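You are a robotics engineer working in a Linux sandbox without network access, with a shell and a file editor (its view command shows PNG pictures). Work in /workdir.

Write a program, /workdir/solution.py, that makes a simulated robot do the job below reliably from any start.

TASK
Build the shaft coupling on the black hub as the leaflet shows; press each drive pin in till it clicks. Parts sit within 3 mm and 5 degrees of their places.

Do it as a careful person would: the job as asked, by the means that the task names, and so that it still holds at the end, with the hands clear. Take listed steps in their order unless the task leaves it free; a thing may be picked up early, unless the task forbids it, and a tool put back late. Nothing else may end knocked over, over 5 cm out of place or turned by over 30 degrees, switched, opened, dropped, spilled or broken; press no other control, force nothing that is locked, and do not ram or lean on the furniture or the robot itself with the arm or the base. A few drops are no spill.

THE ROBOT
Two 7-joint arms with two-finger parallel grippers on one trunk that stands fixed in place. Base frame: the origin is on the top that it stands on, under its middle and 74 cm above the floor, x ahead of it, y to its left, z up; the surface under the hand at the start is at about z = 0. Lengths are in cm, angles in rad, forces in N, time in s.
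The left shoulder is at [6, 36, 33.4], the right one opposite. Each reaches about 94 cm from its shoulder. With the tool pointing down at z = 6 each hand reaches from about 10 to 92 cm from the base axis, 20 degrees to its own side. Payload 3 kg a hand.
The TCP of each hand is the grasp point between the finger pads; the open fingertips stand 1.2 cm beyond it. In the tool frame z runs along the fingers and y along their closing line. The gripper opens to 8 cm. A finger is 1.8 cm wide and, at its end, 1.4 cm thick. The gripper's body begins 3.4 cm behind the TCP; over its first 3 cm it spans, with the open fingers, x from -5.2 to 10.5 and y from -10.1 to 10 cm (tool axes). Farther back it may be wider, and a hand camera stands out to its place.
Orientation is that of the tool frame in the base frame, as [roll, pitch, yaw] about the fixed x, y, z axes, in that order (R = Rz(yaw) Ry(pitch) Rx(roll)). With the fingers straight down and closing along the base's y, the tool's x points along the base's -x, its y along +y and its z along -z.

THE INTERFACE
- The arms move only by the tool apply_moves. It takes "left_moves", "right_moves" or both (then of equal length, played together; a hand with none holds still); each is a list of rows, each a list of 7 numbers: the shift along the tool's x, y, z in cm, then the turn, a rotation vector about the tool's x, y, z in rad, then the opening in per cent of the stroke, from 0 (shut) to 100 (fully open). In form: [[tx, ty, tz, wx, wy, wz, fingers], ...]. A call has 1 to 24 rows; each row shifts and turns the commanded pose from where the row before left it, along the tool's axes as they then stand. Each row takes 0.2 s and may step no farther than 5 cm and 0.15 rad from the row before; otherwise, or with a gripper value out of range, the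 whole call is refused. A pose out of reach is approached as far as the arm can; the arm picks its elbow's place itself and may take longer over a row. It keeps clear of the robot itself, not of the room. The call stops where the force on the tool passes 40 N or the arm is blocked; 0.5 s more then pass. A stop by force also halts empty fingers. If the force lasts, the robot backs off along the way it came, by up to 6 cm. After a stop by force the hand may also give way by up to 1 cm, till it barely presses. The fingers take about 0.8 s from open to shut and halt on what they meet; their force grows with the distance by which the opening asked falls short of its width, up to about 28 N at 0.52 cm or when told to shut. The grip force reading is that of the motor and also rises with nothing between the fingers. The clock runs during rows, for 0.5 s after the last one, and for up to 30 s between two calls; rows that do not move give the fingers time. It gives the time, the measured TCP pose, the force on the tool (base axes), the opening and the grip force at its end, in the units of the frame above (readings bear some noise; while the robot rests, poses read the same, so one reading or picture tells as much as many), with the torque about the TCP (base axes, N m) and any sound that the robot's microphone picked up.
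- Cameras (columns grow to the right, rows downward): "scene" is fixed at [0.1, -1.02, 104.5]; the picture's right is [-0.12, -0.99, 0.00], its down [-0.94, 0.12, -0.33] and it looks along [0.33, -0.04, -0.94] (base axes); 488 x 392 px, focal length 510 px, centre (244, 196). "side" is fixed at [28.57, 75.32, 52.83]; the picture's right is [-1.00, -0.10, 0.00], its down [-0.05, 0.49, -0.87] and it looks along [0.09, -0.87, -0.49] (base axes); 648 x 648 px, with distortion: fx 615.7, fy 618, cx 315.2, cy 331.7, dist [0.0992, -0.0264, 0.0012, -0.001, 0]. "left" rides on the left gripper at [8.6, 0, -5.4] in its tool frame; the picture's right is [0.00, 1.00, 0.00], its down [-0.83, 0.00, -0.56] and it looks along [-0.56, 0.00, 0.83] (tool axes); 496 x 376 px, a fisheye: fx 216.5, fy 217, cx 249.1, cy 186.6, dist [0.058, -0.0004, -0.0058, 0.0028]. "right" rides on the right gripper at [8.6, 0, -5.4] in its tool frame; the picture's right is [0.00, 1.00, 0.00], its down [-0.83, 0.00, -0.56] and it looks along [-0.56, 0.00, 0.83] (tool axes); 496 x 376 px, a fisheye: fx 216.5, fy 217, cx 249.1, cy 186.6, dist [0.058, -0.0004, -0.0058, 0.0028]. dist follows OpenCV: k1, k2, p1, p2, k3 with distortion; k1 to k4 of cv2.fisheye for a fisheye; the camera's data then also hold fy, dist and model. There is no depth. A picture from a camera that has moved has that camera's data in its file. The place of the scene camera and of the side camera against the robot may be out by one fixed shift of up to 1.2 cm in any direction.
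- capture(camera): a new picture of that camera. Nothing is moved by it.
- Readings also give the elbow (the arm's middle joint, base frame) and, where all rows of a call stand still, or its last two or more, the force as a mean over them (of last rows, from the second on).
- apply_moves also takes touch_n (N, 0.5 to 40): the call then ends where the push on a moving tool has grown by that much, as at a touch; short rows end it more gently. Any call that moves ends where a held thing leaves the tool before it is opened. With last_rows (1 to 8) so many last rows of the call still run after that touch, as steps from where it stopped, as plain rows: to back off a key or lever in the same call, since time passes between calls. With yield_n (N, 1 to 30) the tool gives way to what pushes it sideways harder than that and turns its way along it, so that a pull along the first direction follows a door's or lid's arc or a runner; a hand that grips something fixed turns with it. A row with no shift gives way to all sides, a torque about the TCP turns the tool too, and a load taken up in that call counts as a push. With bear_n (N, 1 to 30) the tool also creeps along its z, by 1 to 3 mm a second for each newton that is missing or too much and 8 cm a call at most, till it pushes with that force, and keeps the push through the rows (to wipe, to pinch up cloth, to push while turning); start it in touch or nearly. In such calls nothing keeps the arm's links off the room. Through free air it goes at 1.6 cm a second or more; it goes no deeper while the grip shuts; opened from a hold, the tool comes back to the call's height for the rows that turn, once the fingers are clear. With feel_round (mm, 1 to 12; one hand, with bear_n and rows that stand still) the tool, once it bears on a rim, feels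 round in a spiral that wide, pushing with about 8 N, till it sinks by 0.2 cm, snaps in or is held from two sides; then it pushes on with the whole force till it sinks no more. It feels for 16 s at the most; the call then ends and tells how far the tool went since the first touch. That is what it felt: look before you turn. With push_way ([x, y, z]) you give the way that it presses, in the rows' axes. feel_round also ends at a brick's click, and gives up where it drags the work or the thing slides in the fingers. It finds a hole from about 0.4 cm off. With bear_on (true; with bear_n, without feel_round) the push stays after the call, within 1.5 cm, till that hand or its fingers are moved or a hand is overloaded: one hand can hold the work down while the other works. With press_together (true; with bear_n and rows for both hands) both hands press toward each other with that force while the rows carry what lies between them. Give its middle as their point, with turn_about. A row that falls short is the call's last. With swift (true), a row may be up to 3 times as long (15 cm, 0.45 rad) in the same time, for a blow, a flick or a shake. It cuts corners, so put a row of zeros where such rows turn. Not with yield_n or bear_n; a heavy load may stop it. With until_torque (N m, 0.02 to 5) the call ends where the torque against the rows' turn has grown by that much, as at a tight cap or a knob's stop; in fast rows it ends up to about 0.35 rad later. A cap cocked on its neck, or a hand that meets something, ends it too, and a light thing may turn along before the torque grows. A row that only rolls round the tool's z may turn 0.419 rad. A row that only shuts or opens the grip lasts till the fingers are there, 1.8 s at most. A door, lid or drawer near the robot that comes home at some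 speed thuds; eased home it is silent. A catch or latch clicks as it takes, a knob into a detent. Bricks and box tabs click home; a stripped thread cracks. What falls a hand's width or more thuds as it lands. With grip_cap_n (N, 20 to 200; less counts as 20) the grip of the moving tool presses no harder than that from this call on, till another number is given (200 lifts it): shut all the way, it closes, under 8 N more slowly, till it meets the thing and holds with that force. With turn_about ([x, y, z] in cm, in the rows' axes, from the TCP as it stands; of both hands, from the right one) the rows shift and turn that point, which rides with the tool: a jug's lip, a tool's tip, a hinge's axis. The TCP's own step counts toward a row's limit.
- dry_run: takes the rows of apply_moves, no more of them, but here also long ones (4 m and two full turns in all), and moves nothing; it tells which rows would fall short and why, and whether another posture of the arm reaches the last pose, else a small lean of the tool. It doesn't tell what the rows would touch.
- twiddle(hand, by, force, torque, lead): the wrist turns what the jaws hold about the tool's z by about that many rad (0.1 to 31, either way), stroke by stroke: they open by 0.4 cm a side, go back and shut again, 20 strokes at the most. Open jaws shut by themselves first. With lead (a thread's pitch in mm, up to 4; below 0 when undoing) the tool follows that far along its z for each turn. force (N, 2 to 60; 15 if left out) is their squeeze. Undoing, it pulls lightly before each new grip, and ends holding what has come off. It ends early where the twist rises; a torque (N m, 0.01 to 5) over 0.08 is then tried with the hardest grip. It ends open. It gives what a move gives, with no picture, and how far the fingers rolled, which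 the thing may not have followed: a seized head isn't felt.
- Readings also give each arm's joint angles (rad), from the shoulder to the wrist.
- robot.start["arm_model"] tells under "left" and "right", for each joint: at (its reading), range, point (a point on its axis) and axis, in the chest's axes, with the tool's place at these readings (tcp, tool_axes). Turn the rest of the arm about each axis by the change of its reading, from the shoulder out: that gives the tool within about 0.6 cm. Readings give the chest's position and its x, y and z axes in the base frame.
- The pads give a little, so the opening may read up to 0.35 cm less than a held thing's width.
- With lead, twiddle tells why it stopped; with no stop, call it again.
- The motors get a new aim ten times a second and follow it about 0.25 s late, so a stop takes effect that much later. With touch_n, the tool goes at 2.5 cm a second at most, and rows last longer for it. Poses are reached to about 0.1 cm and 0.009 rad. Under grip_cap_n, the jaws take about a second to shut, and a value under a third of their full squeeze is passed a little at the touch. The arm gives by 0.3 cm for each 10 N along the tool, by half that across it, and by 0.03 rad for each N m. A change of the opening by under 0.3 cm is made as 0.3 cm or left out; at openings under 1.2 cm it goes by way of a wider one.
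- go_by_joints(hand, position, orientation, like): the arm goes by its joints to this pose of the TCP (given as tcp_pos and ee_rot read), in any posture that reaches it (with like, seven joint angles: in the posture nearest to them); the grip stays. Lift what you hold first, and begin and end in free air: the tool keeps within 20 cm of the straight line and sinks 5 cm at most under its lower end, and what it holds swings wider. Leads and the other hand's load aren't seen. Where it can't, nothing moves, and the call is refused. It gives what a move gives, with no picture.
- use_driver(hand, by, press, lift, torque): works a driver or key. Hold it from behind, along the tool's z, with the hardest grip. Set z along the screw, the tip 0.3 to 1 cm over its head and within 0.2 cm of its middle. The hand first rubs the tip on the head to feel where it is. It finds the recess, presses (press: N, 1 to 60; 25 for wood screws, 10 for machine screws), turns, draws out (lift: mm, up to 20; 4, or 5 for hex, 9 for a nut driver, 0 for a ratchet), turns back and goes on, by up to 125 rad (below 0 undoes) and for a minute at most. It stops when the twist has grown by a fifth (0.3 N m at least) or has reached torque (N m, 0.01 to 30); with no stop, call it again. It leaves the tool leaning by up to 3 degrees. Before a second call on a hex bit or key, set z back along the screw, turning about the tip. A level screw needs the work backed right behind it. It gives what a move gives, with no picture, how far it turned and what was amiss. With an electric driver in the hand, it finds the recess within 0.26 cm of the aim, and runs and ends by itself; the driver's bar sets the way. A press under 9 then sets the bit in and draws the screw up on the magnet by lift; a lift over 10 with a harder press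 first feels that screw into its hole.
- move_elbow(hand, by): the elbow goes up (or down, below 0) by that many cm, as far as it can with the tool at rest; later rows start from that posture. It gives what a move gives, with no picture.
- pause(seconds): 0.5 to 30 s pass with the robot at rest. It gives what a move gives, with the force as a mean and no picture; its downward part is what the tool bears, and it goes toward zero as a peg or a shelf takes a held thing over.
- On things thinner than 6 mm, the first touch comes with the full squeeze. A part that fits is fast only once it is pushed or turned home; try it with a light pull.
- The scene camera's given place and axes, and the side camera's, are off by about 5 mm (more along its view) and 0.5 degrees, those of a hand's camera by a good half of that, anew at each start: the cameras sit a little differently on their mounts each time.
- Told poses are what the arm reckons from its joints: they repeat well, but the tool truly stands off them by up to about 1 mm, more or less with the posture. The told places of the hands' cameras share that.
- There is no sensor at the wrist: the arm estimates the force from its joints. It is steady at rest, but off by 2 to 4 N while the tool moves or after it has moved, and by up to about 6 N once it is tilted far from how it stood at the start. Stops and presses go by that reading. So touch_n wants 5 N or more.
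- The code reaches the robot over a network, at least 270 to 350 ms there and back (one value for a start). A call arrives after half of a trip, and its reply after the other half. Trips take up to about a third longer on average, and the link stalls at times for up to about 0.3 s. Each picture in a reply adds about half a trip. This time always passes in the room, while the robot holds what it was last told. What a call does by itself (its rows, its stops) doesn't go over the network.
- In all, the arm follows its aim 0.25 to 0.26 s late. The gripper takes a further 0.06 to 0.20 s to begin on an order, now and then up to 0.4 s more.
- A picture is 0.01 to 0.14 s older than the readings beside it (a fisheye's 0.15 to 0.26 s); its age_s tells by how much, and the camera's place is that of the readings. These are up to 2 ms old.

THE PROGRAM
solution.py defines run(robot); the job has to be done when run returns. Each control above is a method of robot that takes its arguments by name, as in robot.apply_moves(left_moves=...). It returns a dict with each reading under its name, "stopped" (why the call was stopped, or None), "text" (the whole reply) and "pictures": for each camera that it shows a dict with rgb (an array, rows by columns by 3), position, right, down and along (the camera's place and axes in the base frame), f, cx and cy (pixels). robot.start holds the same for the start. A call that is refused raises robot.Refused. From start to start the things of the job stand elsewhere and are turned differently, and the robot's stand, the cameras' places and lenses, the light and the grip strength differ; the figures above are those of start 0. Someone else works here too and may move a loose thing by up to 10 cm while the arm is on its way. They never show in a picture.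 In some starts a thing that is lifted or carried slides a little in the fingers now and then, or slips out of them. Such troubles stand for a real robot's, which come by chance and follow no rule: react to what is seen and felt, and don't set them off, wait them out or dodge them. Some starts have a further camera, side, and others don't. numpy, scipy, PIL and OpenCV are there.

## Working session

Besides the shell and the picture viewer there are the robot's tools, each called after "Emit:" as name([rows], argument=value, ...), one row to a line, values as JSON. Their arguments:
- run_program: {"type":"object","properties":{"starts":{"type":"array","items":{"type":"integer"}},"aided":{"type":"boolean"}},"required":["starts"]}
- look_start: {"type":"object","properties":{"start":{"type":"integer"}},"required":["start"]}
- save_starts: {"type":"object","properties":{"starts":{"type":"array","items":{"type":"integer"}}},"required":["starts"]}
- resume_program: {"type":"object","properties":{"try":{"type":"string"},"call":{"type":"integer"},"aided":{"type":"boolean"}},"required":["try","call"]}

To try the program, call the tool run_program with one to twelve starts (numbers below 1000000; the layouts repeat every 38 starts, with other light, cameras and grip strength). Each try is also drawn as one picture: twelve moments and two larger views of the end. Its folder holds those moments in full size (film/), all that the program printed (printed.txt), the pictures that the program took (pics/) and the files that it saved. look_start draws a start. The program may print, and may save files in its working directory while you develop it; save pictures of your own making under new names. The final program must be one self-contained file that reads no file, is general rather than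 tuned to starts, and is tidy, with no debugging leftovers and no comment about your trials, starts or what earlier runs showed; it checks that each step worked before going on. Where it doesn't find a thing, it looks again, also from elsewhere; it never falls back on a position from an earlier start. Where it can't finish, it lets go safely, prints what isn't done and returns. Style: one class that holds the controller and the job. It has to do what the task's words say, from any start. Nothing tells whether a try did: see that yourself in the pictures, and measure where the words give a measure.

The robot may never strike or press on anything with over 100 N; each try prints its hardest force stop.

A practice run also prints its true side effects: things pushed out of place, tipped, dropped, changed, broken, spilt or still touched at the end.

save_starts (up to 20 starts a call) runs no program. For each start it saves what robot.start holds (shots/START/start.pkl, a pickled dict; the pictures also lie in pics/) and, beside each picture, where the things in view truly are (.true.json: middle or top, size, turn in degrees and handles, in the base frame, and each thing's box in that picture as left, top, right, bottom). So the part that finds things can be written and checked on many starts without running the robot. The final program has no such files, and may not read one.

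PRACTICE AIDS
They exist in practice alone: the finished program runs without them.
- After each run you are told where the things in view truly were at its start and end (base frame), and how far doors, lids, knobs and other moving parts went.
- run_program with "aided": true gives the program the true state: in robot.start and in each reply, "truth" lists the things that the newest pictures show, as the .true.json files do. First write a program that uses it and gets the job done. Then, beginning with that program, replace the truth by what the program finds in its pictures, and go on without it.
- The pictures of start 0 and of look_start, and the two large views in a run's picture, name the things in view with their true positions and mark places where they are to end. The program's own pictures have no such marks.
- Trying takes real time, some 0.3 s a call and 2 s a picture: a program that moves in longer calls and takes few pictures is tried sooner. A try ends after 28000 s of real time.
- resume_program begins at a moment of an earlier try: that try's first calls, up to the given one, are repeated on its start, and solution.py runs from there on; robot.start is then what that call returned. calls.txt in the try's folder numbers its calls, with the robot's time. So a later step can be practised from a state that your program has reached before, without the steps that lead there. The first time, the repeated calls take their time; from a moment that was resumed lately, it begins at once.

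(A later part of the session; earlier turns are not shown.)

```bash
cd /workdir; cat src/a_head.py src/e_plan.py src/d_survey.py
```

```text
"""Builds the pin-and-buffer shaft coupling on the black hub. Lengths in cm, angles in rad.

The hand cameras find the parts. Rings are picked from above and threaded under force guard. A pin lies
flat, so one hand picks it up and gives it to the other, which takes its thick end and presses it home.
"""
from contextlib import suppress
from itertools import chain, product
from types import SimpleNamespace as Record

import cv2
import numpy as np
from scipy.ndimage import gaussian_filter
from scipy.optimize import least_squares
from scipy.spatial.transform import Rotation

OTHER = {"left": "right", "right": "left"}
UP = np.array([0.0, 0.0, 1.0])
SIXTH = np.pi / 3
AZIMUTHS = np.arange(24) * np.pi / 12

# The arm: upper arm, forearm and wrist-to-TCP offsets, each in its own link's axes.
UPPER_ARM, FOREARM, HAND = np.array([[8.25, 0, 31.6], [-8.25, 0, 38.4], [-8.8, 0, 20.7]])
BULGE = np.array([[0, 7, 0, 6], [0, 8, -10, 5]])  # balls on one side of the forearm, counted from the wrist
LENS = np.array([8.6, 0, -5.4])
STROKE, TIP = 8.0, 1.2
SELF_GUARD = 10.3  # the robot keeps its hands this far from a shoulder's axis

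# The parts. The "cover" is the silver driven hub. `seat` is the height of a part's underside once it is
# fitted, `grip` that of the TCP over the underside, and `width` what the jaws close on.
FACE, BOLT_RADIUS, PIN_TOP = 3.8, 4.66, 6.85
PIN_SHANK, PIN_THIN, SPIGOT_TOP, BOSS_TOP, COVER_HOLE = 3.0, 0.5, 5.4, 4.6, 1.39
PARTS = {
    "hub": Record(radius=6.8, height=FACE, grip=5.45, width=2.4),
    "spacer": Record(radius=2.3, bore=1.22, height=0.9, seat=FACE, grip=1.4, width=4.6),
    "pin": Record(radius=0.7, height=4.5, seat=PIN_TOP - 4.5, grip=4.3, width=1.4),
    "collar": Record(radius=1.2, bore=0.74, height=0.8, seat=FACE, grip=1.4, width=2.4),
    "buffer": Record(radius=1.3, bore=0.73, height=2.0, seat=FACE + 0.8, grip=1.6, width=2.6),
    "cover": Record(radius=6.8, bore=1.25, height=1.75, seat=FACE + 0.9, grip=3.6, width=5.0),
}
PIN = PARTS["pin"]
COLOUR = {"spacer": "pale", "pin": "pale", "cover": "pale", "collar": "collar", "buffer": "buffer"}
HOLES, CENTRE = range(6), 6
STEPS = [("spacer", CENTRE), *product(("pin", "collar", "buffer"), HOLES), ("cover", CENTRE)]
TRIES, PATIENCE = 20, 1500  # the most tries and seconds for one step
FREE_HEIGHT, DRAG = 10.5, 6.0
TILTS = (0.0, 0.25, -0.25, 0.5, 0.65, -0.37, 0.8, -0.45, 0.88, 0.95, -0.6)
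RACK_TOP, LEAFLET_TOP, LEAFLET_LEAN = 2.0, 27.0, 0.5
SURVEY = [(45, -14), (48, -40), (28, -42), (20, -14), (20, 14), (45, 14), (48, 40), (28, 42)]
SEARCH = [(x, y * side) for side in (-1, 1) for x, y in ((34, 8), (14, 8), (2, 18), (24, 26), (44, 28), (62, 34),
                                                          (60, 54), (42, 56), (22, 56))]


def turn_y(a):
    c, s, o = np.cos(a), np.sin(a), np.zeros_like(a)
    return np.stack([c, o, s, o, o + 1, o, -s, o, c], -1).reshape(np.shape(a) + (3, 3))


def turn_z(a):
    c, s, o = np.cos(a), np.sin(a), np.zeros_like(a)
    return np.stack([c, -s, o, s, c, o, o, o, o + 1], -1).reshape(np.shape(a) + (3, 3))


def wrap(a, period=2 * np.pi):
    return (a + period / 2) % period - period / 2


def heading(a):
    return np.stack([np.cos(a), np.sin(a), np.zeros_like(a)], -1)


def at(xy, z=0.0):
    return np.array([xy[0], xy[1], z], float)


def apart(a, b):
    return float(np.hypot(a[0] - b[0], a[1] - b[1]))


def changed(record, **changes):
    return Record(**{**vars(record), **changes})


def downward(azimuth, tilt=0.0):
    """Tool axes with the fingers down and the camera toward azimuth; tilt raises the camera."""
    return turn_z(azimuth) @ np.diag([1.0, -1.0, -1.0]) @ turn_y(tilt)


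def azimuth_of(axes):
    return float(np.arctan2(axes[0, 1], -axes[1, 1]))


def way_out(axes):
    """The way in which a hand leaves the table: back along its fingers and upward."""
    return (UP - axes[:, 2]) / np.linalg.norm(UP - axes[:, 2])


def circle(centre, radius, count=32):
    outward = heading(np.arange(count) * 2 * np.pi / count)
    return centre + radius * outward, outward


def block(xy, top, radius=0.0, half=(0.0, 0.0), yaw=0.0, bottom=-9.0, lean=0.0):
    """An obstacle: an upright box with rounded corners, leaning along its own x."""
    return [xy[0], xy[1], yaw, half[0], half[1], radius, bottom, top, lean]


def hull(obstacle, spare):
    """Points around an upright block, so far outside it."""
    x, y, yaw, hx, hy, radius, bottom, top, _ = obstacle
    rim, outward = circle(np.zeros(3), radius + spare, 16)
    rim = at((x, y)) + (rim + np.sign(outward) * [hx, hy, 0]) @ turn_z(yaw).T
    return np.r_[rim + max(bottom, 0) * UP, rim + top * UP]


def gaps(balls, blocks):
    """For each set of balls (..., n, 4), the least distance to any of the blocks."""
    least = np.full(balls.shape[:-2], 99.0)
    low, high = balls[..., :3].reshape(-1, 3).min(0) - 12, balls[..., :3].reshape(-1, 3).max(0) + 12
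    for x, y, yaw, hx, hy, radius, bottom, top, lean in blocks:
        span = np.hypot(hx, hy) + radius + abs(lean) * top
        if not (low[0] - span < x < high[0] + span and low[1] - span < y < high[1] + span and low[2] < top):
            continue
        dx, dy, z = balls[..., 0] - x, balls[..., 1] - y, balls[..., 2]
        u = (np.abs(dx * np.cos(yaw) + dy * np.sin(yaw) - lean * z) - hx) / np.hypot(1, lean)
        v = np.abs(dy * np.cos(yaw) - dx * np.sin(yaw)) - hy
        side = np.hypot(np.maximum(u, 0), np.maximum(v, 0)) + np.minimum(np.maximum(u, v), 0) - radius
        over = np.maximum(z - top, bottom - z)
        gap = np.hypot(np.maximum(side, 0), np.maximum(over, 0)) + np.minimum(np.maximum(side, over), 0)
        least = np.minimum(least, (gap - balls[..., 3]).min(-1))
    return least


def placed(balls, position, axes):
    """Tool-frame balls (n, 4) in the base frame, for one pose or a stack of poses."""
    centres = np.asarray(position)[..., None, :] + balls[:, :3] @ np.swapaxes(axes, -1, -2)
    return np.concatenate([centres, np.broadcast_to(balls[:, 3:], centres.shape[:-1] + (1,))], -1)


def finger_balls(opening, sides=(-1, 1)):
    return np.array([[x, side * (opening / 2 + share * min(2.65, 1.4 + 0.35 * (TIP - z))), z, 0.0]
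                     for z in (TIP, 0.5, -0.3, -1.2, -2.3, -3.4) for x in (-0.9, 0, 0.9)
                     for share in (0, 0.33, 0.67, 1) for side in sides])


def load_balls(load):
    """Points on the outside of a held part, in the tool frame."""
    part = PARTS[load.kind]
    points = np.concatenate([circle(z * UP, part.radius, 8 + 4 * int(part.radius))[0] for z in (0, part.height)])
    return placed(np.c_[points, np.zeros(len(points))], load.base, load.axes)


TOP = block((0, 0), 0, half=(200, 200), bottom=-99)
BODY = np.array([[x, y, z, 1.0] for x, z in ((-1.3, -4.4), (1.3, -4.4), (-2.2, -7), (2.2, -7), (-2.2, -9), (2.2, -9))
                 for y in np.linspace(-9.3, 9.3, 13)]
                + [[-4.7, y, z, 0.6] for y in (-1.5, 0, 1.5) for z in (-4.9, -6.3, -7.7, -9)]
                + [[8.4, y, -6.9, 2.1] for y in (-0.8, 0.8)]
                + [[6, 0, -9, 2], [0, 0, -13, 5.5], [0, 0, -18, 5.5], [0, 0, -24, 5.5]])


def least_height(tilt):
    """How low the TCP of a tilted hand may come over the table."""
    return 0.17 - gaps(placed(np.r_[BODY, finger_balls(0.0)], np.zeros(3), downward(0.0, tilt)), [TOP])


class CouplingBuilder:
    """Drives the robot and does the job. A step that fails raises RuntimeError."""

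    def __init__(self, robot):
        self.robot = robot
        self.reading = robot.start
        self.clicked = False
        self.arms = {}
        for hand in OTHER:
            model = robot.start["arm_model"][hand]
            way = np.sign(model["axis"][0][2])
            low, high = np.array(model["range"]).T
            self.arms[hand] = Record(
                shoulder=np.array(model["point"][0]) + robot.start["chest position"], low=low, high=high,
                signs=np.array([way, 1, way, 1, way, 1, way]), aim=self.pose(hand), opening=STROKE, load=None,
                parked=False, bad_poses=[], lens_fix=np.zeros(6), table_colour=np.array([80.0, 98.0, 83.0]))
            self.arms[hand].resting = self.arm_blocks(hand, self.easiest(hand, *self.rest_pose(hand))[0], spare=2.0)
        self.parts = []
        self.hub = None
        self.stacks = [[] for _ in range(CENTRE + 1)]
        self.unchecked = None  # the hand and its load, from the moment that a part may have come off on the hub
        self.lost = None  # the kind and last place of a part that has fallen or does not lie as it should
        self.rack = []
        self.table = np.array([[-5.0, -48.0], [68.0, 48.0]])  # two corners; a cautious guess till it has been seen
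        self.leaflet = block((70, 0), LEAFLET_TOP, half=(20, 60))

    # ------------------------------------------------------------------ planning

    @staticmethod
    def grasp_pose(part, grasp):
        """Where the tool holds a lying part. A grasp's turn and offset count from the part's own axes."""
        return at(part.xy) + turn_z(part.yaw) @ grasp.offset, downward(part.yaw + grasp.turn, grasp.tilt)

    def grasp_costs(self, hand, part, grasps, blocks=None):
        """The costs of grasps that share one opening and one need for room."""
        positions, axes = map(np.array, zip(*(self.grasp_pose(part, grasp) for grasp in grasps)))
        return self.costs(hand, positions, axes, finger_balls(grasps[0].opening), blocks or self.obstacles(part),
                          room=grasps[0].room)

    @staticmethod
    def holds_on(kind, effort):
        """The ways to hold a lying part, as (width, [(turn, slide along the tool's x)]).

        Those of effort 0 suit the part's way to its place; those of more effort only serve to lay it elsewhere."""
        shape = PARTS[kind]
        slides = [(0.0,), (0.0, -0.55, 0.55), (0.0, -0.55, 0.55, -0.85, 0.85)][effort]
        if kind != "pin":
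            return [(shape.width, list(product(AZIMUTHS if effort < 2 else np.r_[AZIMUTHS, AZIMUTHS + 0.13], slides)))]
        if effort == 0:
            return [(shape.width, [(0.0, 0.4)])]
        skews = (0.0,) if effort < 2 else (0.0, -0.15, 0.15, -0.3, 0.3)
        return [(shape.width, [(turn + skew, x * np.cos(turn)) for turn in (0, np.pi) for skew in skews[:3]
                               for x in (-2.3, -1.6, -0.6, 0.5)]),
                (2 * PIN_THIN, [(0.0, 2.0), (np.pi, -2.0)]),
                (shape.height, [(turn + skew, slide) for turn in (-np.pi / 2, np.pi / 2) for skew in skews
                                for slide in slides if abs(slide) + abs(skew) * shape.height / 2 < 0.7])]

    def best_grasp(self, hand, part, effort=0, blocks=None):
        """The best grasp by a hand, or None."""
        best = None
        for tilt, (width, holds), play in product(TILTS if effort else TILTS[:1], self.holds_on(part.kind, effort),
                                                  (1.5, 0.7)):
            least = max(4 * tilt, -9 * tilt) + 1.5 * (play < 1) + 2 * (width == PIN.height)
            height = max(least_height(tilt), 0 if part.kind == "pin" else PARTS[part.kind].grip)
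            grasps = [Record(hand=hand, turn=turn, tilt=tilt, width=width, opening=width + play,
                             room=0.5 if effort < 2 else 0.15, offset=at(slide * heading(turn), height),
                             cost=least + 0.5 * effort ** 2 * abs(slide))
                      for turn, slide in holds if slide * tilt < 0.15]
            if grasps and least < (best.cost if best else np.inf):
                for grasp, cost in zip(grasps, self.grasp_costs(hand, part, grasps, blocks)):
                    grasp.cost += cost
                    if grasp.cost < (best.cost if best else np.inf):
                        best = grasp
        return best

    def best_seat(self, hand, kind, index, azimuths=AZIMUTHS, hub=None):
        """The cost and the azimuth of the best way for a hand to put a part in its place on the hub."""
        shape, hub = PARTS[kind], hub or self.hub
        before = STEPS[:STEPS.index((kind, index))]
        stacks = [[k for k, i in before if i == site != index] for site in range(CENTRE + 1)]
        azimuths = hub.yaw + azimuths
        positions = np.tile(at(self.site(index, hub), shape.seat + shape.grip), (len(azimuths), 1))
        blocks = self.fixtures() + self.stack_blocks(stacks, hub) + self.part_blocks(hub)[1:] * (index != CENTRE)
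        costs = self.costs(hand, positions, downward(azimuths), finger_balls(shape.width + 0.6), blocks)
        if index != CENTRE:
            costs += 0.3 * np.cos(azimuths - hub.yaw - index * SIXTH) + 0.3
        return costs.min(), azimuths[costs.argmin()]

    def direct_grasp(self, part, seat_costs):
        """The best grasp from which the part can go straight to its place, or None."""
        options = []
        for hand in OTHER:
            seat_cost = seat_costs[OTHER[hand] if part.kind == "pin" else hand]
            grasp = self.best_grasp(hand, part) if np.isfinite(seat_cost) else None
            if grasp:
                options.append((grasp.cost + seat_cost + 0.7 * self.arms[hand].parked, hand, grasp))
        return min(options)[2] if options else None

    def any_grasp(self, part, blocks=None, efforts=(1, 2)):
        for effort in efforts:
            grasps = [grasp for grasp in (self.best_grasp(hand, part, effort, blocks) for hand in OTHER) if grasp]
            if grasps:
                return min(grasps, key=lambda grasp: grasp.cost)
        return None

    def blockers(self, part):
        """The loose parts that keep the hands from a part."""
        grasp = self.any_grasp(part, self.fixtures() + self.hub_blocks())
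        return [other for other in self.parts if grasp and other is not part
                and np.isinf(self.grasp_costs(grasp.hand, part, [grasp], self.part_blocks(other))[0])]

    @staticmethod
    def span(part):
        """How far a lying part reaches from its middle."""
        return PIN.height / 2 if part.kind == "pin" else PARTS[part.kind].radius

    def free_spots(self, part, keep_out=()):
        """Places where a part could lie with room around it, the best first."""
        spots = np.array(list(product(np.arange(16, 60, 2.0), np.arange(-40, 41, 2.0))))
        balls = np.c_[spots, np.full(len(spots), 0.5), np.full(len(spots), self.span(part))][:, None]
        wide = [block(self.hub.xy, 5, 11), *keep_out, self.leaflet + np.array([-5] + [0] * 8)]
        room = gaps(balls, self.obstacles(part) + wide) * self.on_table(spots, 12)
        merit = np.minimum(room, 4.5) - 0.08 * np.hypot(spots[:, 0] - 38, spots[:, 1])
        return [spots[k] for k in np.argsort(-merit) if room[k] > 1.5]

    def hub_place(self):
        """The nearest place for the hub at which the hands have room to work on all of it."""
        def workable(xy, spare):
            hub = changed(self.hub, xy=xy)
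            return (np.hypot(*xy) > 21 + spare
                    and all(apart(arm.shoulder, xy) > 29 + spare for arm in self.arms.values())
                    and all(any(self.best_seat(hand, kind, index, hub=hub)[0] < 5.5 - spare for hand in OTHER)
                            for kind, index in STEPS if kind in ("collar", "cover")))

        if workable(self.hub.xy, 0):
            return self.hub.xy
        for distance, way in product(np.arange(2, 18, 1.0), (0, -0.5, 0.5, -1.0, 1.0, -1.5, 1.5)):
            path = np.linspace(self.hub.xy, self.hub.xy + distance * heading(way)[:2], 6)
            if (gaps(np.c_[path[2:], np.tile([1, PARTS["hub"].radius], (4, 1))], self.fixtures()) > 1
                    and workable(path[-1], 1)):
                return path[-1]
        return self.hub.xy

    # ------------------------------------------------------------------ the lie of the table

    def sweep(self, spots, height, enough=lambda: False):
        views = []
        for spot in spots:
            try:
                views.append(self.look_at(OTHER, at(spot), height, tilt=0.55, aim=0.55))
            except RuntimeError:
                continue
            if self.hub:
                self.note(views[-1])
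            if enough():
                break
        return views

    def survey(self):
        """Finds the hub, the fixtures and the parts, and calibrates both cameras on the hub."""
        for hand in OTHER:
            self.withdraw(hand, 40)
        views = self.sweep(SURVEY, 40)
        if len(views) < len(SURVEY) - 2:
            raise RuntimeError("the hands cannot look over the whole table")
        self.find_fixtures(views)
        self.find_hub(views)
        for view in views:
            self.note(view)
        for hand in OTHER:
            self.calibrate(hand)
        self.parts = self.loose("cover")
        views = [corrected(view, self.arms[view.hand].lens_fix) for view in views]
        self.find_fixtures(views)
        for view in views:
            self.note(view)
        return True

    def find_fixtures(self, views):
        """The table is the green; the rack is the wood on it; the leaflet is the large patch that hides it."""
        cell = 0.25
        grids = [[top_view(view, [(-20, -85), (90, 85)], z, cell) for view in views] for z in (0, RACK_TOP)]
        points = grids[0][0][0][..., :2]
        green = np.any([seen.table for _, seen in grids[0]], 0)
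        top = largest_patch(green, 7)
        rows, columns = (top.sum(k) > 0.25 * top.sum(k).max() for k in (1, 0))
        self.table = points[rows][:, columns][[0, -1], [0, -1]]
        inside = self.on_table(points, 4)
        wood = np.sum([seen.wood for _, seen in grids[1]], 0) > 0.5 * np.sum([seen.shown for _, seen in grids[1]], 0)
        rack = largest_patch(wood & inside & (points[..., 0] < 50), 3)
        if rack.sum() * cell ** 2 > 30:
            centre, sides, angle = cv2.minAreaRect(points[rack].astype(np.float32))
            near = [view for view in views if apart(view.position, centre) < 35]
            x, _ = fit_edges(lambda x: [(v, *box_outline(v, x[:2], x[2], x[3:], RACK_TOP), "wood")
                                        for v in near or views],
                             [*centre, np.radians(angle + 90 * (sides[0] > sides[1])), *(np.sort(sides) / 2 - 0.3)],
                             [0.5, 0.5, 0.1, 0.5, 0.5], (8, 5, 3, 2))
            lugs = x[:2] + np.outer([-1, 1], (x[4] + 0.9) * heading(x[2] + np.pi / 2)[:2])
            self.rack = [block(x[:2], RACK_TOP, half=x[3:] - 0.15, yaw=x[2]),
                         *(block(lug, 0.8, half=(0.9, 1.0), yaw=x[2]) for lug in lugs)]
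        covered = inside & ~green & (points[..., 0] > 44)
        for view in views:
            for cover in self.spot_discs(view, "cover"):
                covered &= np.linalg.norm(points - cover.xy, axis=-1) > PARTS["cover"].radius + 0.5
        leaflet = largest_patch(covered, 25)
        if leaflet.sum() * cell ** 2 > 100:
            (front, right), left = points[leaflet].min(0), points[leaflet][:, 1].max()
            middle, half = (left + right) / 2, (left - right) / 2
            near = [view for view in views if apart(view.position, (front, middle)) < 45]
            x, fit = fit_edges(lambda x: [(v, *foot_outline((x[0], middle), x[1], 0.85 * half), "grey")
                                          for v in near or views],
                               [front, 0], [0.5, 0.02], (8, 5, 3, 2))
            front, yaw = x if fit > 0.6 else (front - 0.5, 0.0)
            self.leaflet = block(at((front, middle)) + 19.9 * heading(yaw), LEAFLET_TOP, half=(20, half + 0.5), yaw=yaw,
                                 lean=LEAFLET_LEAN)

    def find_hub(self, views):
        """Takes the hub from the view that shows it best; looks again from other places if none does."""
        for spots in ([], SURVEY, SEARCH):
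            views = views + self.sweep(spots, 36)
            found = [self.measure([view], hub) for view in views for hub in self.spot_discs(view, "hub")]
            found = [hub for hub in found if hub.fit > 0.35]
            if found:
                hub = min(found, key=lambda hub: hub.range)
                self.hub = changed(hub, yaw=self.hub.yaw + wrap(hub.yaw - self.hub.yaw, SIXTH)) if self.hub else hub
                return
        raise RuntimeError("the black hub is nowhere to be seen")

    def look_at_hub(self, hand, azimuth=None, distance=15, tilt=0.0, aim=0.22):
        """Measures the hub afresh with one hand's camera, and follows it if it has been moved."""
        for _ in range(4):
            view = self.look_at([hand], at(self.hub.xy, FACE), distance, tilt, azimuth, aim)
            guesses = [self.hub] + [changed(hub, yaw=self.hub.yaw + wrap(hub.yaw - self.hub.yaw, SIXTH))
                                    for hub in self.spot_discs(view, "hub") if apart(hub.xy, self.hub.xy) > 0.3]
            hub = max((self.measure([view], guess) for guess in guesses), key=lambda hub: hub.fit)
            if hub.fit < 0.4:
                self.find_hub([self.look_at([hand], at(self.hub.xy), 36, 0.55, aim=0.55)])
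                continue
            moved, self.hub = apart(hub.xy, self.hub.xy), hub
            if moved < 1.0:
                return view
        raise RuntimeError("the black hub cannot be made out")

    def calibrate(self, hand):
        """Finds how the camera truly sits on its hand, from pictures of the hub from several sides."""
        for _ in range(3):
            views = [self.look_at_hub(hand, distance=24, tilt=0.5, aim=0.5)]
            first, places = azimuth_of(views[0].tool[1]), []
            for turn, distance in ((1.4, 16), (0, 14), (-1.4, 16)):
                views.append(self.look_at_hub(hand, first + turn, distance))
                places.append(self.hub.xy)
            x, fit = fit_edges(lambda x: [o for v in views
                                          for o in self.part_outlines(corrected(v, x[4:]), "hub", x[:2], *x[2:4])],
                               [*np.mean(places, 0), self.hub.yaw, 0, *self.arms[hand].lens_fix],
                               [0.5, 0.5, 0.1, 0.03, 0.3, 0.3, 0.3, 0.005, 0.005, 0.005], (16, 12, 8, 5, 3, 2, 2))
            if fit > 0.7:
                self.arms[hand].lens_fix = x[4:]
                self.hub = changed(self.hub, xy=x[:2], yaw=x[2], rise=x[3])
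                return
        raise RuntimeError(f"the {hand} camera cannot be calibrated")
```

```bash
cd /workdir; cat src/b_motion.py src/c_see.py
```

```text
    # ------------------------------------------------------------------ kinematics

    def pose(self, hand):
        axes = Rotation.from_euler("xyz", self.reading[hand + "_ee_rot"]).as_matrix()
        return np.array(self.reading[hand + "_tcp_pos"], float), axes

    def joints(self, hand):
        return np.array(self.reading[hand + "_joint angles"], float)

    def forward(self, hand, joints):
        """TCP, tool axes, balls along the links and those on the forearm's bulge, for a posture or a stack of them."""
        arm = self.arms[hand]
        q = np.moveaxis(np.asarray(joints) * arm.signs, -1, 0)
        upper = turn_z(q[0]) @ turn_y(q[1]) @ turn_z(q[2])
        fore = upper @ turn_y(q[3])
        rolled = fore @ turn_z(q[4])
        palm = rolled @ turn_y(q[5])
        elbow = arm.shoulder + upper @ UPPER_ARM
        wrist = elbow + fore @ FOREARM
        centres = np.stack([(arm.shoulder + elbow) / 2] + [elbow + (wrist - elbow) * k / 4 for k in range(5)], -2)
        links = np.concatenate([centres, np.full(centres.shape[:-1] + (1,), 8.0)], -1)
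        return wrist + palm @ HAND, palm @ turn_z(q[6]), links, placed(BULGE, wrist, rolled)

    def postures(self, hand, position, axes):
        """The postures that reach a pose, found by sweeping the last joint."""
        arm = self.arms[hand]
        q7 = np.linspace(arm.low[6], arm.high[6], 96) * arm.signs[6]
        palm = axes @ turn_z(-q7)
        reach = position - palm @ HAND - arm.shoulder
        a, b = np.linalg.norm(UPPER_ARM), np.linalg.norm(FOREARM)
        with np.errstate(invalid="ignore"):
            q4 = (np.arctan2(UPPER_ARM[0], UPPER_ARM[2]) - np.arctan2(FOREARM[0], FOREARM[2])
                  + np.arccos(((reach ** 2).sum(-1) - a * a - b * b) / (2 * a * b)))
            seen = turn_y(-q4) @ UPPER_ARM + FOREARM
            u, v, w = np.einsum("nij,ni->jn", palm, reach)
            spread = np.arccos(seen[:, 2] / np.hypot(u, w))
        found = []
        for flip in (1, -1):
            q6 = wrap(np.arctan2(-u, w) + flip * spread)
            q5 = wrap(np.arctan2(0, seen[:, 0]) - np.arctan2(v, u * np.cos(q6) + w * np.sin(q6)))
            upper = palm @ turn_y(-q6) @ turn_z(-q5) @ turn_y(-q4)
            for e in (1, -1):
                found.append(np.stack([np.arctan2(e * upper[:, 1, 2], e * upper[:, 0, 2]),
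                                       e * np.arccos(np.clip(upper[:, 2, 2], -1, 1)),
                                       np.arctan2(e * upper[:, 2, 1], -e * upper[:, 2, 0]), q4, q5, q6, q7], -1))
        found = np.concatenate(found) * arm.signs
        return found[((found > arm.low + 0.08) & (found < arm.high - 0.08)).all(1)]

    def easiest(self, hand, position, axes, near=None):
        """The least strained posture for a pose and its strain, or (None, inf)."""
        arm = self.arms[hand]
        q = self.postures(hand, position, axes)
        if not len(q):
            return None, np.inf
        slack = np.minimum(q - arm.low, arm.high - q)
        strain = q[:, 2] ** 2 + 0.5 * q[:, 4] ** 2 + (np.maximum(0, 0.6 - slack) ** 2) @ [8, 8, 8, 4, 8, 8, 8]
        best = (strain if near is None else strain + 5 * ((q - near) ** 2).sum(1)).argmin()
        return q[best], strain[best]

    # ------------------------------------------------------------------ obstacles

    def uprights(self):
        """The robot's mast and arm bases, the wall and the leaflet."""
        blocks = [block((0, 0), 8, 5.3), block((-2.5, 0), 12.3, half=(9.6, 2.8), bottom=9.5),
                  block((1.7, 0), 100, 2.5, lean=-0.17), block((self.table[1, 0] + 20, 0), 200, half=(20, 200)),
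                  self.leaflet]
        for arm in self.arms.values():
            blocks.append(block(arm.shoulder - [6, 0, 0], 14, 9, half=(4.8, 0)))
            blocks.append(block(arm.shoulder, 42, 8))
        return blocks

    def fixtures(self):
        return self.uprights() + self.rack

    def site(self, index, hub=None):
        """Where one of the six holes, or the centre, of the hub lies."""
        hub = hub or self.hub
        return hub.xy + (index != CENTRE) * BOLT_RADIUS * heading(hub.yaw + index * SIXTH)[:2]

    def stack_blocks(self, stacks, hub=None):
        return [block(self.site(index, hub), PARTS[kind].seat + PARTS[kind].height, PARTS[kind].radius, bottom=FACE - 1)
                for index, stack in enumerate(stacks) for kind in stack]

    def part_blocks(self, part):
        shape = PARTS[part.kind]
        if part.kind == "pin":
            return [block(part.xy, 2 * PIN.radius, 0.2, (PIN.height / 2 - 0.2, PIN.radius - 0.2), part.yaw)]
        blocks = [block(part.xy, shape.height, shape.radius)]
        if part.kind in ("hub", "cover"):
            blocks.append(block(part.xy, SPIGOT_TOP if part.kind == "hub" else BOSS_TOP, shape.width / 2))
        return blocks

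    def hub_blocks(self):
        return self.part_blocks(self.hub) + self.stack_blocks(self.stacks) if self.hub else []

    def cover_blocks(self):
        return [b for part in self.parts if part.kind == "cover" for b in self.part_blocks(part)]

    def obstacles(self, without=None):
        blocks = self.fixtures() + ([] if without is self.hub else self.hub_blocks())
        return blocks + [b for part in self.parts if part is not without for b in self.part_blocks(part)]

    def arm_blocks(self, hand, joints, spare=0.0):
        """An arm as an obstacle for the other one."""
        position, axes, links, _ = self.forward(hand, joints)
        balls = np.concatenate([links, placed(BODY[:-6:4], position, axes), placed(BODY[-5:], position, axes)])
        return ([block(self.arms[hand].shoulder, 42, 13.5 + spare, bottom=20)]
                + [block(b, b[2] + b[3], b[3], bottom=b[2] - b[3]) for b in balls + [0, 0, 0, spare]])

    def forearm_gaps(self, hand, joints, blocks):
        """How far a forearm keeps from the blocks, and with its bulge from what the robot does not know of."""
        links, bulge = self.forward(hand, joints)[2:]
        work = [self.leaflet, TOP] + self.hub_blocks() + self.cover_blocks()
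        return np.minimum(gaps(links[..., 2:, :], blocks + work), gaps(bulge, work))

    def tool_balls(self, hand):
        arm = self.arms[hand]
        return np.concatenate([BODY, finger_balls(arm.opening)] + ([load_balls(arm.load)] if arm.load else []))

    def costs(self, hand, positions, axes, fingers, blocks, approach=6.0, room=0.5):
        """How awkward it is to come along the fingers into each of the poses; inf where it cannot be done."""
        way = [positions - back * axes[:, :, 2] for back in np.arange(0, approach + 1, 2.0)]
        other = self.arms[OTHER[hand]].resting
        guarded = [block(arm.shoulder, 42, SELF_GUARD) for arm in self.arms.values()] + other
        finger_gap = np.min([gaps(placed(fingers, point, axes), blocks) for point in way[:3]], 0)
        body_gap = np.min([gaps(placed(BODY, point, axes), blocks + guarded) for point in way[::2]], 0)
        body_gap = np.minimum(body_gap, 0.35 + gaps(placed(BODY, positions, axes), [TOP]))
        possible = (finger_gap > 0.12) & (body_gap > room)
        for position, turned in self.arms[hand].bad_poses:
            possible &= (np.linalg.norm(positions - position, axis=1) > 7) | (np.abs(axes - turned).max((1, 2)) > 0.2)
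        costs = np.where(possible, 3 * np.maximum(0, 1 - finger_gap) + np.maximum(0, 2 - body_gap), np.inf)
        for points in way[::3]:
            for k in np.flatnonzero(np.isfinite(costs)):
                q, strain = self.easiest(hand, points[k], axes[k])
                natural = q is not None and q[2] ** 2 + 0.5 * q[4] ** 2 < 1.5
                clear = natural and self.forearm_gaps(hand, q, self.fixtures() + other) > 2 * room - 0.7
                costs[k] += strain / len(way[::3]) if clear else np.inf
        return costs

    # ------------------------------------------------------------------ motion

    def holds(self, hand, least=0.4, most=STROKE):
        """Whether the jaws bear on something. Rubber makes them flutter, so a bad reading is repeated."""
        for _ in range(3):
            if least < self.reading[hand + "_width"] < most and self.reading[hand + "_grip_force"] > 3:
                return True
            self.reading = self.robot.pause(seconds=0.7)
        return False

    def take_reply(self, hand, reply, may_fall_short=False):
        """Keeps the readings; tells whether the hand got where it was sent."""
        arm = self.arms[hand]
        self.reading = reply
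        self.clicked |= any(sound in reply["text"] for sound in ("snap", "click"))
        arm.parked = False
        goal, short = arm.aim, "out of reach" in reply["text"]
        if short or reply["stopped"]:
            arm.aim = self.pose(hand)
        if arm.load and not self.holds(hand):
            self.lost, arm.load = Record(kind=arm.load.kind, xy=self.pose(hand)[0][:2]), None
            raise RuntimeError(f"the {self.lost.kind} slipped out of the {hand} hand")
        if short and not may_fall_short:
            arm.bad_poses.append(goal)
            raise RuntimeError(f"the {hand} arm falls short of its goal")
        return not (short or reply["stopped"])

    def move(self, hand, position=None, axes=None, step=4.0, rest=0, may_fall_short=False, **options):
        """Straight line to a pose; tells whether it ran through."""
        arm = self.arms[hand]
        start, turned = arm.aim
        position = start if position is None else np.asarray(position, float)
        axes = turned if axes is None else axes
        turn = Rotation.from_matrix(turned.T @ axes).as_rotvec()
        count = int(np.ceil(max(np.linalg.norm(position - start) / step, np.linalg.norm(turn) / 0.12, 1e-6)))
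        fingers = 100 * arm.opening / STROKE
        rows = []
        for _ in range(count):
            rows.append([*(turned.T @ (position - start) / count).tolist(), *(turn / count).tolist(), fingers])
            turned = turned @ Rotation.from_rotvec(turn / count).as_matrix()
        rows += [[0, 0, 0, 0, 0, 0, fingers]] * rest
        arm.aim = position, axes
        for first in range(0, len(rows), 24):
            reply = self.robot.apply_moves(**{hand + "_moves": rows[first:first + 24]}, **options)
            if not self.take_reply(hand, reply, may_fall_short):
                return False
        if "bear_n" in options:
            arm.aim = self.pose(hand)
        return True

    def withdraw(self, hand, z=FREE_HEIGHT):
        """Back along the fingers up to a height, and straight up from where the arm can go no farther that way."""
        for back in (-self.arms[hand].aim[1][:, 2], UP):
            position = self.arms[hand].aim[0]
            if position[2] < z - 0.1 and back[2] > 0.5:
                self.move(hand, position + back * (z - position[2]) / back[2], step=2.5, may_fall_short=True)
                if self.reading["stopped"]:
                    raise RuntimeError(f"the {hand} hand is caught on something")

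    def set_fingers(self, hand, opening, **options):
        self.arms[hand].opening = float(np.clip(opening, 0, STROKE))
        self.move(hand, **options)
        return self.reading[hand + "_width"]

    def way_is_clear(self, hand, postures, blocks, room):
        """Whether a way by the joints keeps so much room; less will do near ends that have less."""
        path = np.concatenate([np.linspace(a, b, int(np.abs(b - a).max() / 0.03) + 3)
                               for a, b in zip(postures, postures[1:])])
        position, axes = self.forward(hand, path)[:2]
        from_start, from_goal = (np.linalg.norm(position - position[k], axis=1) for k in (0, -1))
        for gap in (gaps(placed(self.tool_balls(hand), position, axes), blocks), self.forearm_gaps(hand, path, blocks)):
            near_ends = np.minimum(gap[0] + room / 20 * from_start, gap[-1] + room / 20 * from_goal) - 0.3
            if (gap < np.minimum(room, near_ends)).any():
                return False
        return True

    def follow(self, hand, start, goal):
        """One leg by the joints. A leg that the robot refuses is halved, or if short, made in a straight line."""
        position, axes = self.forward(hand, goal)[:2]
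        try:
            reply = self.robot.go_by_joints(hand=hand, position=position.tolist(), like=goal.tolist(),
                                            orientation=Rotation.from_matrix(axes).as_euler("xyz").tolist())
        except self.robot.Refused:
            if np.abs(goal - start).max() > 0.6 or np.linalg.norm(position - self.pose(hand)[0]) > 14:
                return self.follow(hand, start, (start + goal) / 2) and self.follow(hand, (start + goal) / 2, goal)
            return self.move(hand, position, axes, step=2.5, may_fall_short=True)
        self.arms[hand].aim = position, axes
        return self.take_reply(hand, reply, may_fall_short=True)

    def route(self, hand, position, axes):
        """Postures that lead through free air to a pose, with a rise or a sidestep if need be; None if none do."""
        start, here = self.joints(hand), self.pose(hand)
        goal, _ = self.easiest(hand, position, axes)
        blocks = self.obstacles() + self.arm_blocks(OTHER[hand], self.joints(OTHER[hand])) + [TOP]
        high_point, _ = self.easiest(hand, self.open_air(hand), downward(np.pi))
        low_ways = (0, 0, False), (0, 6, False), (6, 0, False), (6, 6, False)
        high_ways = (0, 14, False), (14, 0, False), (14, 14, False), (0, 0, True), (14, 14, True), (25, 25, True)
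        ways = [*product((3.0, 1.5), low_ways, [0]), *product((3.0, 1.5), high_ways, [0]),
                *product([0.6], low_ways + high_ways, [0]),
                *product([0.6], low_ways[1:], [aside * heading(a) for aside in (3, 7) for a in AZIMUTHS[::3]])]
        for room, (out_here, out_there, detour), aside in ways * (goal is not None):
            route = [start]
            if out_here:
                route.append(self.easiest(hand, here[0] + out_here * way_out(here[1]) + aside, here[1], start)[0])
            if detour:
                route.append(high_point)
            if out_there:
                route.append(self.easiest(hand, position + out_there * way_out(axes) + aside, axes, goal)[0])
            route = [q for q in route if q is not None] + [goal]
            if self.way_is_clear(hand, route, blocks, room):
                return route
        return None

    def travel(self, hand, position, axes, alone=True):
        """Goes to a pose, by default after the other arm has made way."""
        if alone:
            self.park(OTHER[hand])
        route = self.route(hand, position, axes)
        if not route or not all(self.follow(hand, *leg) for leg in zip(route, route[1:])):
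            self.arms[hand].bad_poses.append((position, axes))
            raise RuntimeError(f"the {hand} arm does not get to {np.round(position)}")

    def open_air(self, hand):
        return at((40, self.arms[hand].shoulder[1] / 2), 30)

    def back_out(self, hand):
        """Creeps toward the open air under force guard for as long as the arm is too hemmed in to travel."""
        for _ in range(3):
            position = self.arms[hand].aim[0]
            way = self.open_air(hand) - position
            if self.arms[hand].parked or np.linalg.norm(way) < 8 or self.route(hand, *self.rest_pose(hand)):
                return
            self.move(hand, position + 8 * way / np.linalg.norm(way), step=0.5, touch_n=10.0, may_fall_short=True)

    def rest_pose(self, hand):
        side = np.sign(self.arms[hand].shoulder[1])
        return at(self.arms[hand].shoulder + [32, 22 * side, 0], 44), downward(np.pi + 0.5 * side)

    def park(self, hand):
        if not self.arms[hand].parked:
            self.travel(hand, *self.rest_pose(hand), alone=False)
            self.arms[hand].parked = True

    # ------------------------------------------------------------------ seeing

    def view_of(self, hand, picture):
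        """A hand camera's picture with the hand blanked out; `bare` still shows what the hand holds."""
        arm = self.arms[hand]
        rgb = cv2.GaussianBlur(picture["rgb"].astype(np.float32), (0, 0), 0.6) + 4
        green = (rgb[..., 1] > 1.05 * np.maximum(rgb[..., 0], rgb[..., 2])) & (rgb[..., 1] > 30)
        if green.sum() > 3000:
            arm.table_colour = np.median(rgb[green], 0)
        axes = Rotation.from_matrix(np.transpose([picture[k] for k in ("right", "down", "along")])).as_matrix()
        view = Record(hand=hand, tool=self.pose(hand), told=(np.array(picture["position"], float), axes),
                      dist=np.array(picture["dist"]), image=(rgb / arm.table_colour).astype(np.float32),
                      focal=np.array([picture["f"], picture["fy"]]), centre=np.array([picture["cx"], picture["cy"]]))
        palm = np.array([[x, y, z, 0] for x, z in ((2.6, -3.2), (4, -6)) for y in np.linspace(-11, 11, 7)])
        opening = self.reading[hand + "_width"]
        shapes = palm, finger_balls(opening, [-1]), finger_balls(opening, [1])
        bare = masked(corrected(view, arm.lens_fix), *(placed(shape, *view.tool) for shape in shapes))
        return changed(masked(bare, placed(load_balls(arm.load), *view.tool)) if arm.load else bare, bare=bare)

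    def look(self, hand):
        return self.view_of(hand, self.robot.capture(camera=hand)["pictures"][hand])

    def look_at(self, hands, target, distance, tilt=0.0, azimuth=None, aim=0.22):
        """Takes a picture of a point, as nearly from the wanted pose as the arms allow.

        `aim` is the least angle between the fingers and the line of sight."""
        azimuths = AZIMUTHS + (azimuth or 0.0)
        for more_tilt, farther in ((0, 1), (0, 1.3), (0.3, 1.1), (0.3, 1.5), (0.6, 1.2), (0.6, 1.7), (-0.4, 1.5)):
            axes, angle = downward(azimuths, tilt + more_tilt), max(aim, 0.55 * (tilt + more_tilt))
            positions = target - axes @ (LENS + distance * farther * np.array([-np.sin(angle), 0, np.cos(angle)]))
            options = []
            for hand in hands:
                costs = self.costs(hand, positions, axes, self.tool_balls(hand)[len(BODY):] + [0, 0, 0, 1],
                                   self.obstacles(), approach=0)
                costs += ((azimuth is not None) * 8 * np.abs(wrap(AZIMUTHS))
                          + apart(self.arms[hand].shoulder, target) / 20)
                options += [(cost, hand, k) for k, cost in enumerate(costs)
                            if np.isfinite(cost) and positions[k, 2] > 5]
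            for _, hand, k in sorted(options)[:3]:
                self.park(OTHER[hand])
                if self.route(hand, positions[k], axes[k]):
                    self.travel(hand, positions[k], axes[k])
                    return self.look(hand)
        raise RuntimeError(f"no hand can look at {np.round(target)}")

    def spot_discs(self, view, kind):
        """The black hub or the cover in a view, as a list of at most one part."""
        cell = 0.25
        points, seen = top_view(view, self.table, PARTS[kind].height, cell, 1.1 * view.position[2] + 8)
        mask = seen.dark if kind == "hub" else seen.pale
        r = np.hypot(*stencil(cell, 8.6))
        around = (r > 7.5) & (r < 8.5)
        score = (share(mask, ((r > 6.1) & (r < 6.7)) | ((r > 2.4) & (r < 3.1))) - share(mask, around)
                 - (share(seen.table, around) < 0.4))
        for i, j, _ in peaks(score, 0.55, 40):
            angles = np.arange(120) * np.pi / 60
            rings = points[i, j] + np.multiply.outer(BOLT_RADIUS + np.linspace(-0.7, 0.7, 5), heading(angles))
            found = colours(view, rings)
            holes = found.shown & ~(found.dark if kind == "hub" else found.pale)
            sixfold = (holes * np.exp(6j * angles)).mean()
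            if abs(sixfold) > 0.06:
                return [Record(kind=kind, xy=points[i, j, :2], yaw=np.angle(sixfold) / 6)]
        return []

    def pale_at(self, view, points):
        """Where something pale other than the leaflet shows at the points."""
        behind = np.insert(shadow(view, points)[..., None, :], 3, 0.0, -1)
        return colours(view, points).pale & (gaps(behind, [self.leaflet]) > 0)

    def spot_parts(self, view):
        """The loose parts that a view shows on the table."""
        cell = 0.125
        points, seen = top_view(view, self.table, 0.8, cell, 1.1 * view.position[2] + 3)
        pale = self.pale_at(view, points)
        x, y = stencil(cell, 3.4)
        r = np.hypot(x, y)
        parts = self.spot_discs(view, "cover")
        for kind, mask, margin in (("spacer", pale, 0.5), ("collar", seen.collar, 0.45), ("buffer", seen.buffer, 0.8)):
            ring = PARTS[kind]
            wall = (r > ring.bore + 0.1) & (r < ring.radius - 0.05)
            around = (r > ring.radius + margin) & (r < ring.radius + margin + 0.5)
            score = share(mask, wall) - share(mask, around) - (share(seen.table, around) < 0.4)
            if kind == "spacer":
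                score -= share(mask, r < 0.8)
            parts += [Record(kind=kind, xy=points[i, j, :2], yaw=0.0) for i, j, _ in peaks(score, 0.6, 2.2 / cell)]
        scores, yaws = [], np.arange(12) * np.pi / 12
        for yaw in yaws:
            along, across = np.abs(x * np.cos(yaw) + y * np.sin(yaw)), np.abs(y * np.cos(yaw) - x * np.sin(yaw))
            outside = np.maximum(along - PIN.height / 2, across - 0.6)
            scores.append(share(pale, outside < -0.05) - share(pale, (outside > 0.25) & (outside < 0.8)))
        score = np.max(scores, 0) - (share(seen.table, (r > 2.4) & (r < 3.2)) < 0.4)
        for i, j, _ in peaks(score, 0.6, 1.5 / cell):
            pin = Record(kind="pin", xy=points[i, j, :2], yaw=yaws[np.argmax([s[i, j] for s in scores])])
            spine = points[i, j] + np.outer(np.linspace(-2, 2, 9), heading(pin.yaw))
            beside = [self.pale_at(view, spine + side * heading(pin.yaw + np.pi / 2)).mean() for side in (-1.3, 1.3)]
            beyond = self.pale_at(view, points[i, j] + np.outer([-3.1, 3.1], heading(pin.yaw)))
            taken = any(gaps(np.r_[pin.xy, 0.5, 0][None], self.part_blocks(p)) < 0.4 for p in parts)
            if max(beside) < 0.5 and not beyond.all() and not taken:
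                parts.append(pin)
        parts = [p for p in parts if p.kind == "cover" or self.in_sight(view, p)]
        return [p for p in (self.measure([view], p) for p in parts) if p.fit > 0.5]

    def on_table(self, xy, margin):
        return ((xy > self.table[0] + margin) & (xy < self.table[1] - margin)).all(-1)

    def in_sight(self, view, part):
        """Whether a part's place on the table shows in the view, not too slantwise and not hidden."""
        point = at(part.xy, 0.8)
        sight = view.position - point
        if apart(view.position, point) > 1.25 * sight[2] or not self.on_table(part.xy, 2):
            return False
        ray = point + np.outer(np.arange(0, 1, 0.5 / np.linalg.norm(sight)), sight)
        blocks = self.fixtures() + self.hub_blocks() + self.cover_blocks() * (part.kind != "cover")
        return (colours(view, circle(point, 2.0, 12)[0]).shown.all()
                and gaps(np.c_[ray, np.zeros(len(ray))], blocks) > -0.1)

    def note(self, view):
        """Brings the list of loose parts up to date with a view."""
        seen, kept = self.spot_parts(view), []
        for old in self.parts:
            new = self.nearest(seen, old.kind, old.xy, 1.8)
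            if new:
                seen = [part for part in seen if part is not new]
                if old.kind == "cover":
                    new.yaw = old.yaw + wrap(new.yaw - old.yaw, SIXTH)
                if new.range < old.range + 8:
                    vars(old).update(vars(new))
            patch = np.concatenate([circle(at(old.xy, 0.6), r * PARTS[old.kind].radius, 12)[0] for r in (0.5, 0.9)])
            bare = self.in_sight(view, old) and colours(view, patch).table.mean() > 0.85
            replaced = any(apart(p.xy, old.xy) < (1.2 if p.kind != old.kind else 2 * PARTS[p.kind].radius - 0.5)
                           for p in seen)
            if new or not (bare or replaced):
                kept.append(old)
        self.parts = kept + seen
        self.parts = [p for p in self.parts
                      if p.kind == "cover" or gaps(np.r_[p.xy, 1, 0][None], self.cover_blocks()) > 0.2]

    def knows(self, part):
        return any(known is part for known in self.parts)

    def count_as_lost(self, part):
        self.parts, self.lost = [known for known in self.parts if known is not part], part

    def missing(self, kind):
        """Whether a part of a kind is neither fitted nor known to lie on the table."""
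        known = [part.kind for part in self.parts] + list(chain(*self.stacks))
        return known.count(kind) < [k for k, _ in STEPS].count(kind)

    @staticmethod
    def nearest(parts, kind, xy, within):
        near = [part for part in parts if part.kind == kind and apart(part.xy, xy) < within]
        return min(near, key=lambda part: apart(part.xy, xy), default=None)

    def part_outlines(self, view, kind, xy, yaw, rise=0.0):
        shape = PARTS[kind]
        if kind == "pin":
            return [(view, *pin_outline(view, at(xy, PIN.radius + rise), heading(yaw)), "grey")]
        if kind == "hub":
            outlines = [(view, *outline(view, xy, 6.66, rise + FACE - 0.4, rise + FACE, 48), "grey")]
            for index in HOLES:
                outlines += self.stack_outlines(view, self.site(index, Record(xy=xy, yaw=yaw)),
                                                self.stacks[index], rise)
            return outlines + self.part_outlines(view, "spacer", xy, 0, rise + FACE)[:len(self.stacks[CENTRE])]
        if kind == "cover":
            outlines = [(view, *outline(view, xy, shape.radius, rise, rise + shape.height, 48), "grey")]
            for index in HOLES:
                centre = at(self.site(index, Record(xy=xy, yaw=yaw)), rise + shape.height)
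                outlines.append((view, *circle(centre, COVER_HOLE, 16), "shade"))
            return outlines
        if kind == "buffer":
            return [(view, *outline(view, xy, shape.radius, rise + 0.25, rise + shape.height - 0.25), "buffer")]
        top, material = at(xy, rise + shape.height), "light" if kind == "spacer" else kind
        bore, outward = circle(top, shape.bore + 0.03, 16)
        return [(view, *circle(top, shape.radius - 0.03), material), (view, bore, -outward, material)]

    def stack_outlines(self, view, xy, stack, rise):
        """The edges of one of the hub's holes with what has been fitted there."""
        rim = at(xy, rise + FACE + 0.1)
        if not stack:
            return [(view, *circle(rim, 0.875, 16), "light"), (view, *circle(rim, 0.553, 16), "shade")]
        top = (view, *circle(at(xy, rise + PIN_TOP - 0.08), PIN.radius - 0.03, 16), "light")
        near_side = heading(np.arctan2(*(view.position - rim)[1::-1]) + np.linspace(-1.6, 1.6, 10))
        if stack[-1] == "buffer":
            return self.part_outlines(view, "buffer", xy, 0, rise + PARTS["buffer"].seat)
        if stack[-1] == "collar":
            collar = PARTS["collar"]
            return [top, (view, at(xy, rise + FACE + collar.height) + (collar.radius - 0.03) * near_side,
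                          near_side, "collar")]
        return [top, (view, rim + 0.875 * near_side, near_side, "light")]

    def measure(self, views, part):
        """The part fitted to its edges in the views, and how far it lies off the reckoned height where they tell."""
        fits = []
        large = part.kind in ("hub", "cover")
        for yaw in (part.yaw, part.yaw + np.pi)[:1 + (part.kind == "pin")]:
            x, fit = fit_edges(lambda x: [o for v in views for o in self.part_outlines(v, part.kind, x[:2], *x[2:])],
                               [*part.xy, yaw, 0], [0.5, 0.5, 0.2, 0.15 if len(views) > 1 or large else 0.001],
                               (7, 4, 2.5, 2) if large else (4, 2.5, 2))
            fits.append((x, fit + (taper(views[0], x[:2], x[2]) if part.kind == "pin" else 0)))
        x, fit = max(fits, key=lambda f: f[1])
        fit *= part.kind != "buffer" or stands_upright(views[0], x[:2])
        return changed(part, xy=x[:2], yaw=x[2], rise=x[3], fit=fit, range=np.linalg.norm(views[0].position - at(x)))

    def measure_load(self, view):
        """How the part in a hand sits against where it is thought to be, in its own axes: shift, turn and fit."""
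        load = self.arms[view.hand].load
        base, axes = view.tool[0] + view.tool[1] @ load.base, view.tool[1] @ load.axes
        own = changed(view.bare, position=axes.T @ (view.position - base), axes=axes.T @ view.axes)
        x, fit = fit_edges(lambda x: self.part_outlines(own, load.kind, x[:2], x[3], x[2]), np.zeros(4),
                           [0.1, 0.1, 0.2, 0.03], (8, 5, 3, 2))
        return x[:3], x[3], fit
```

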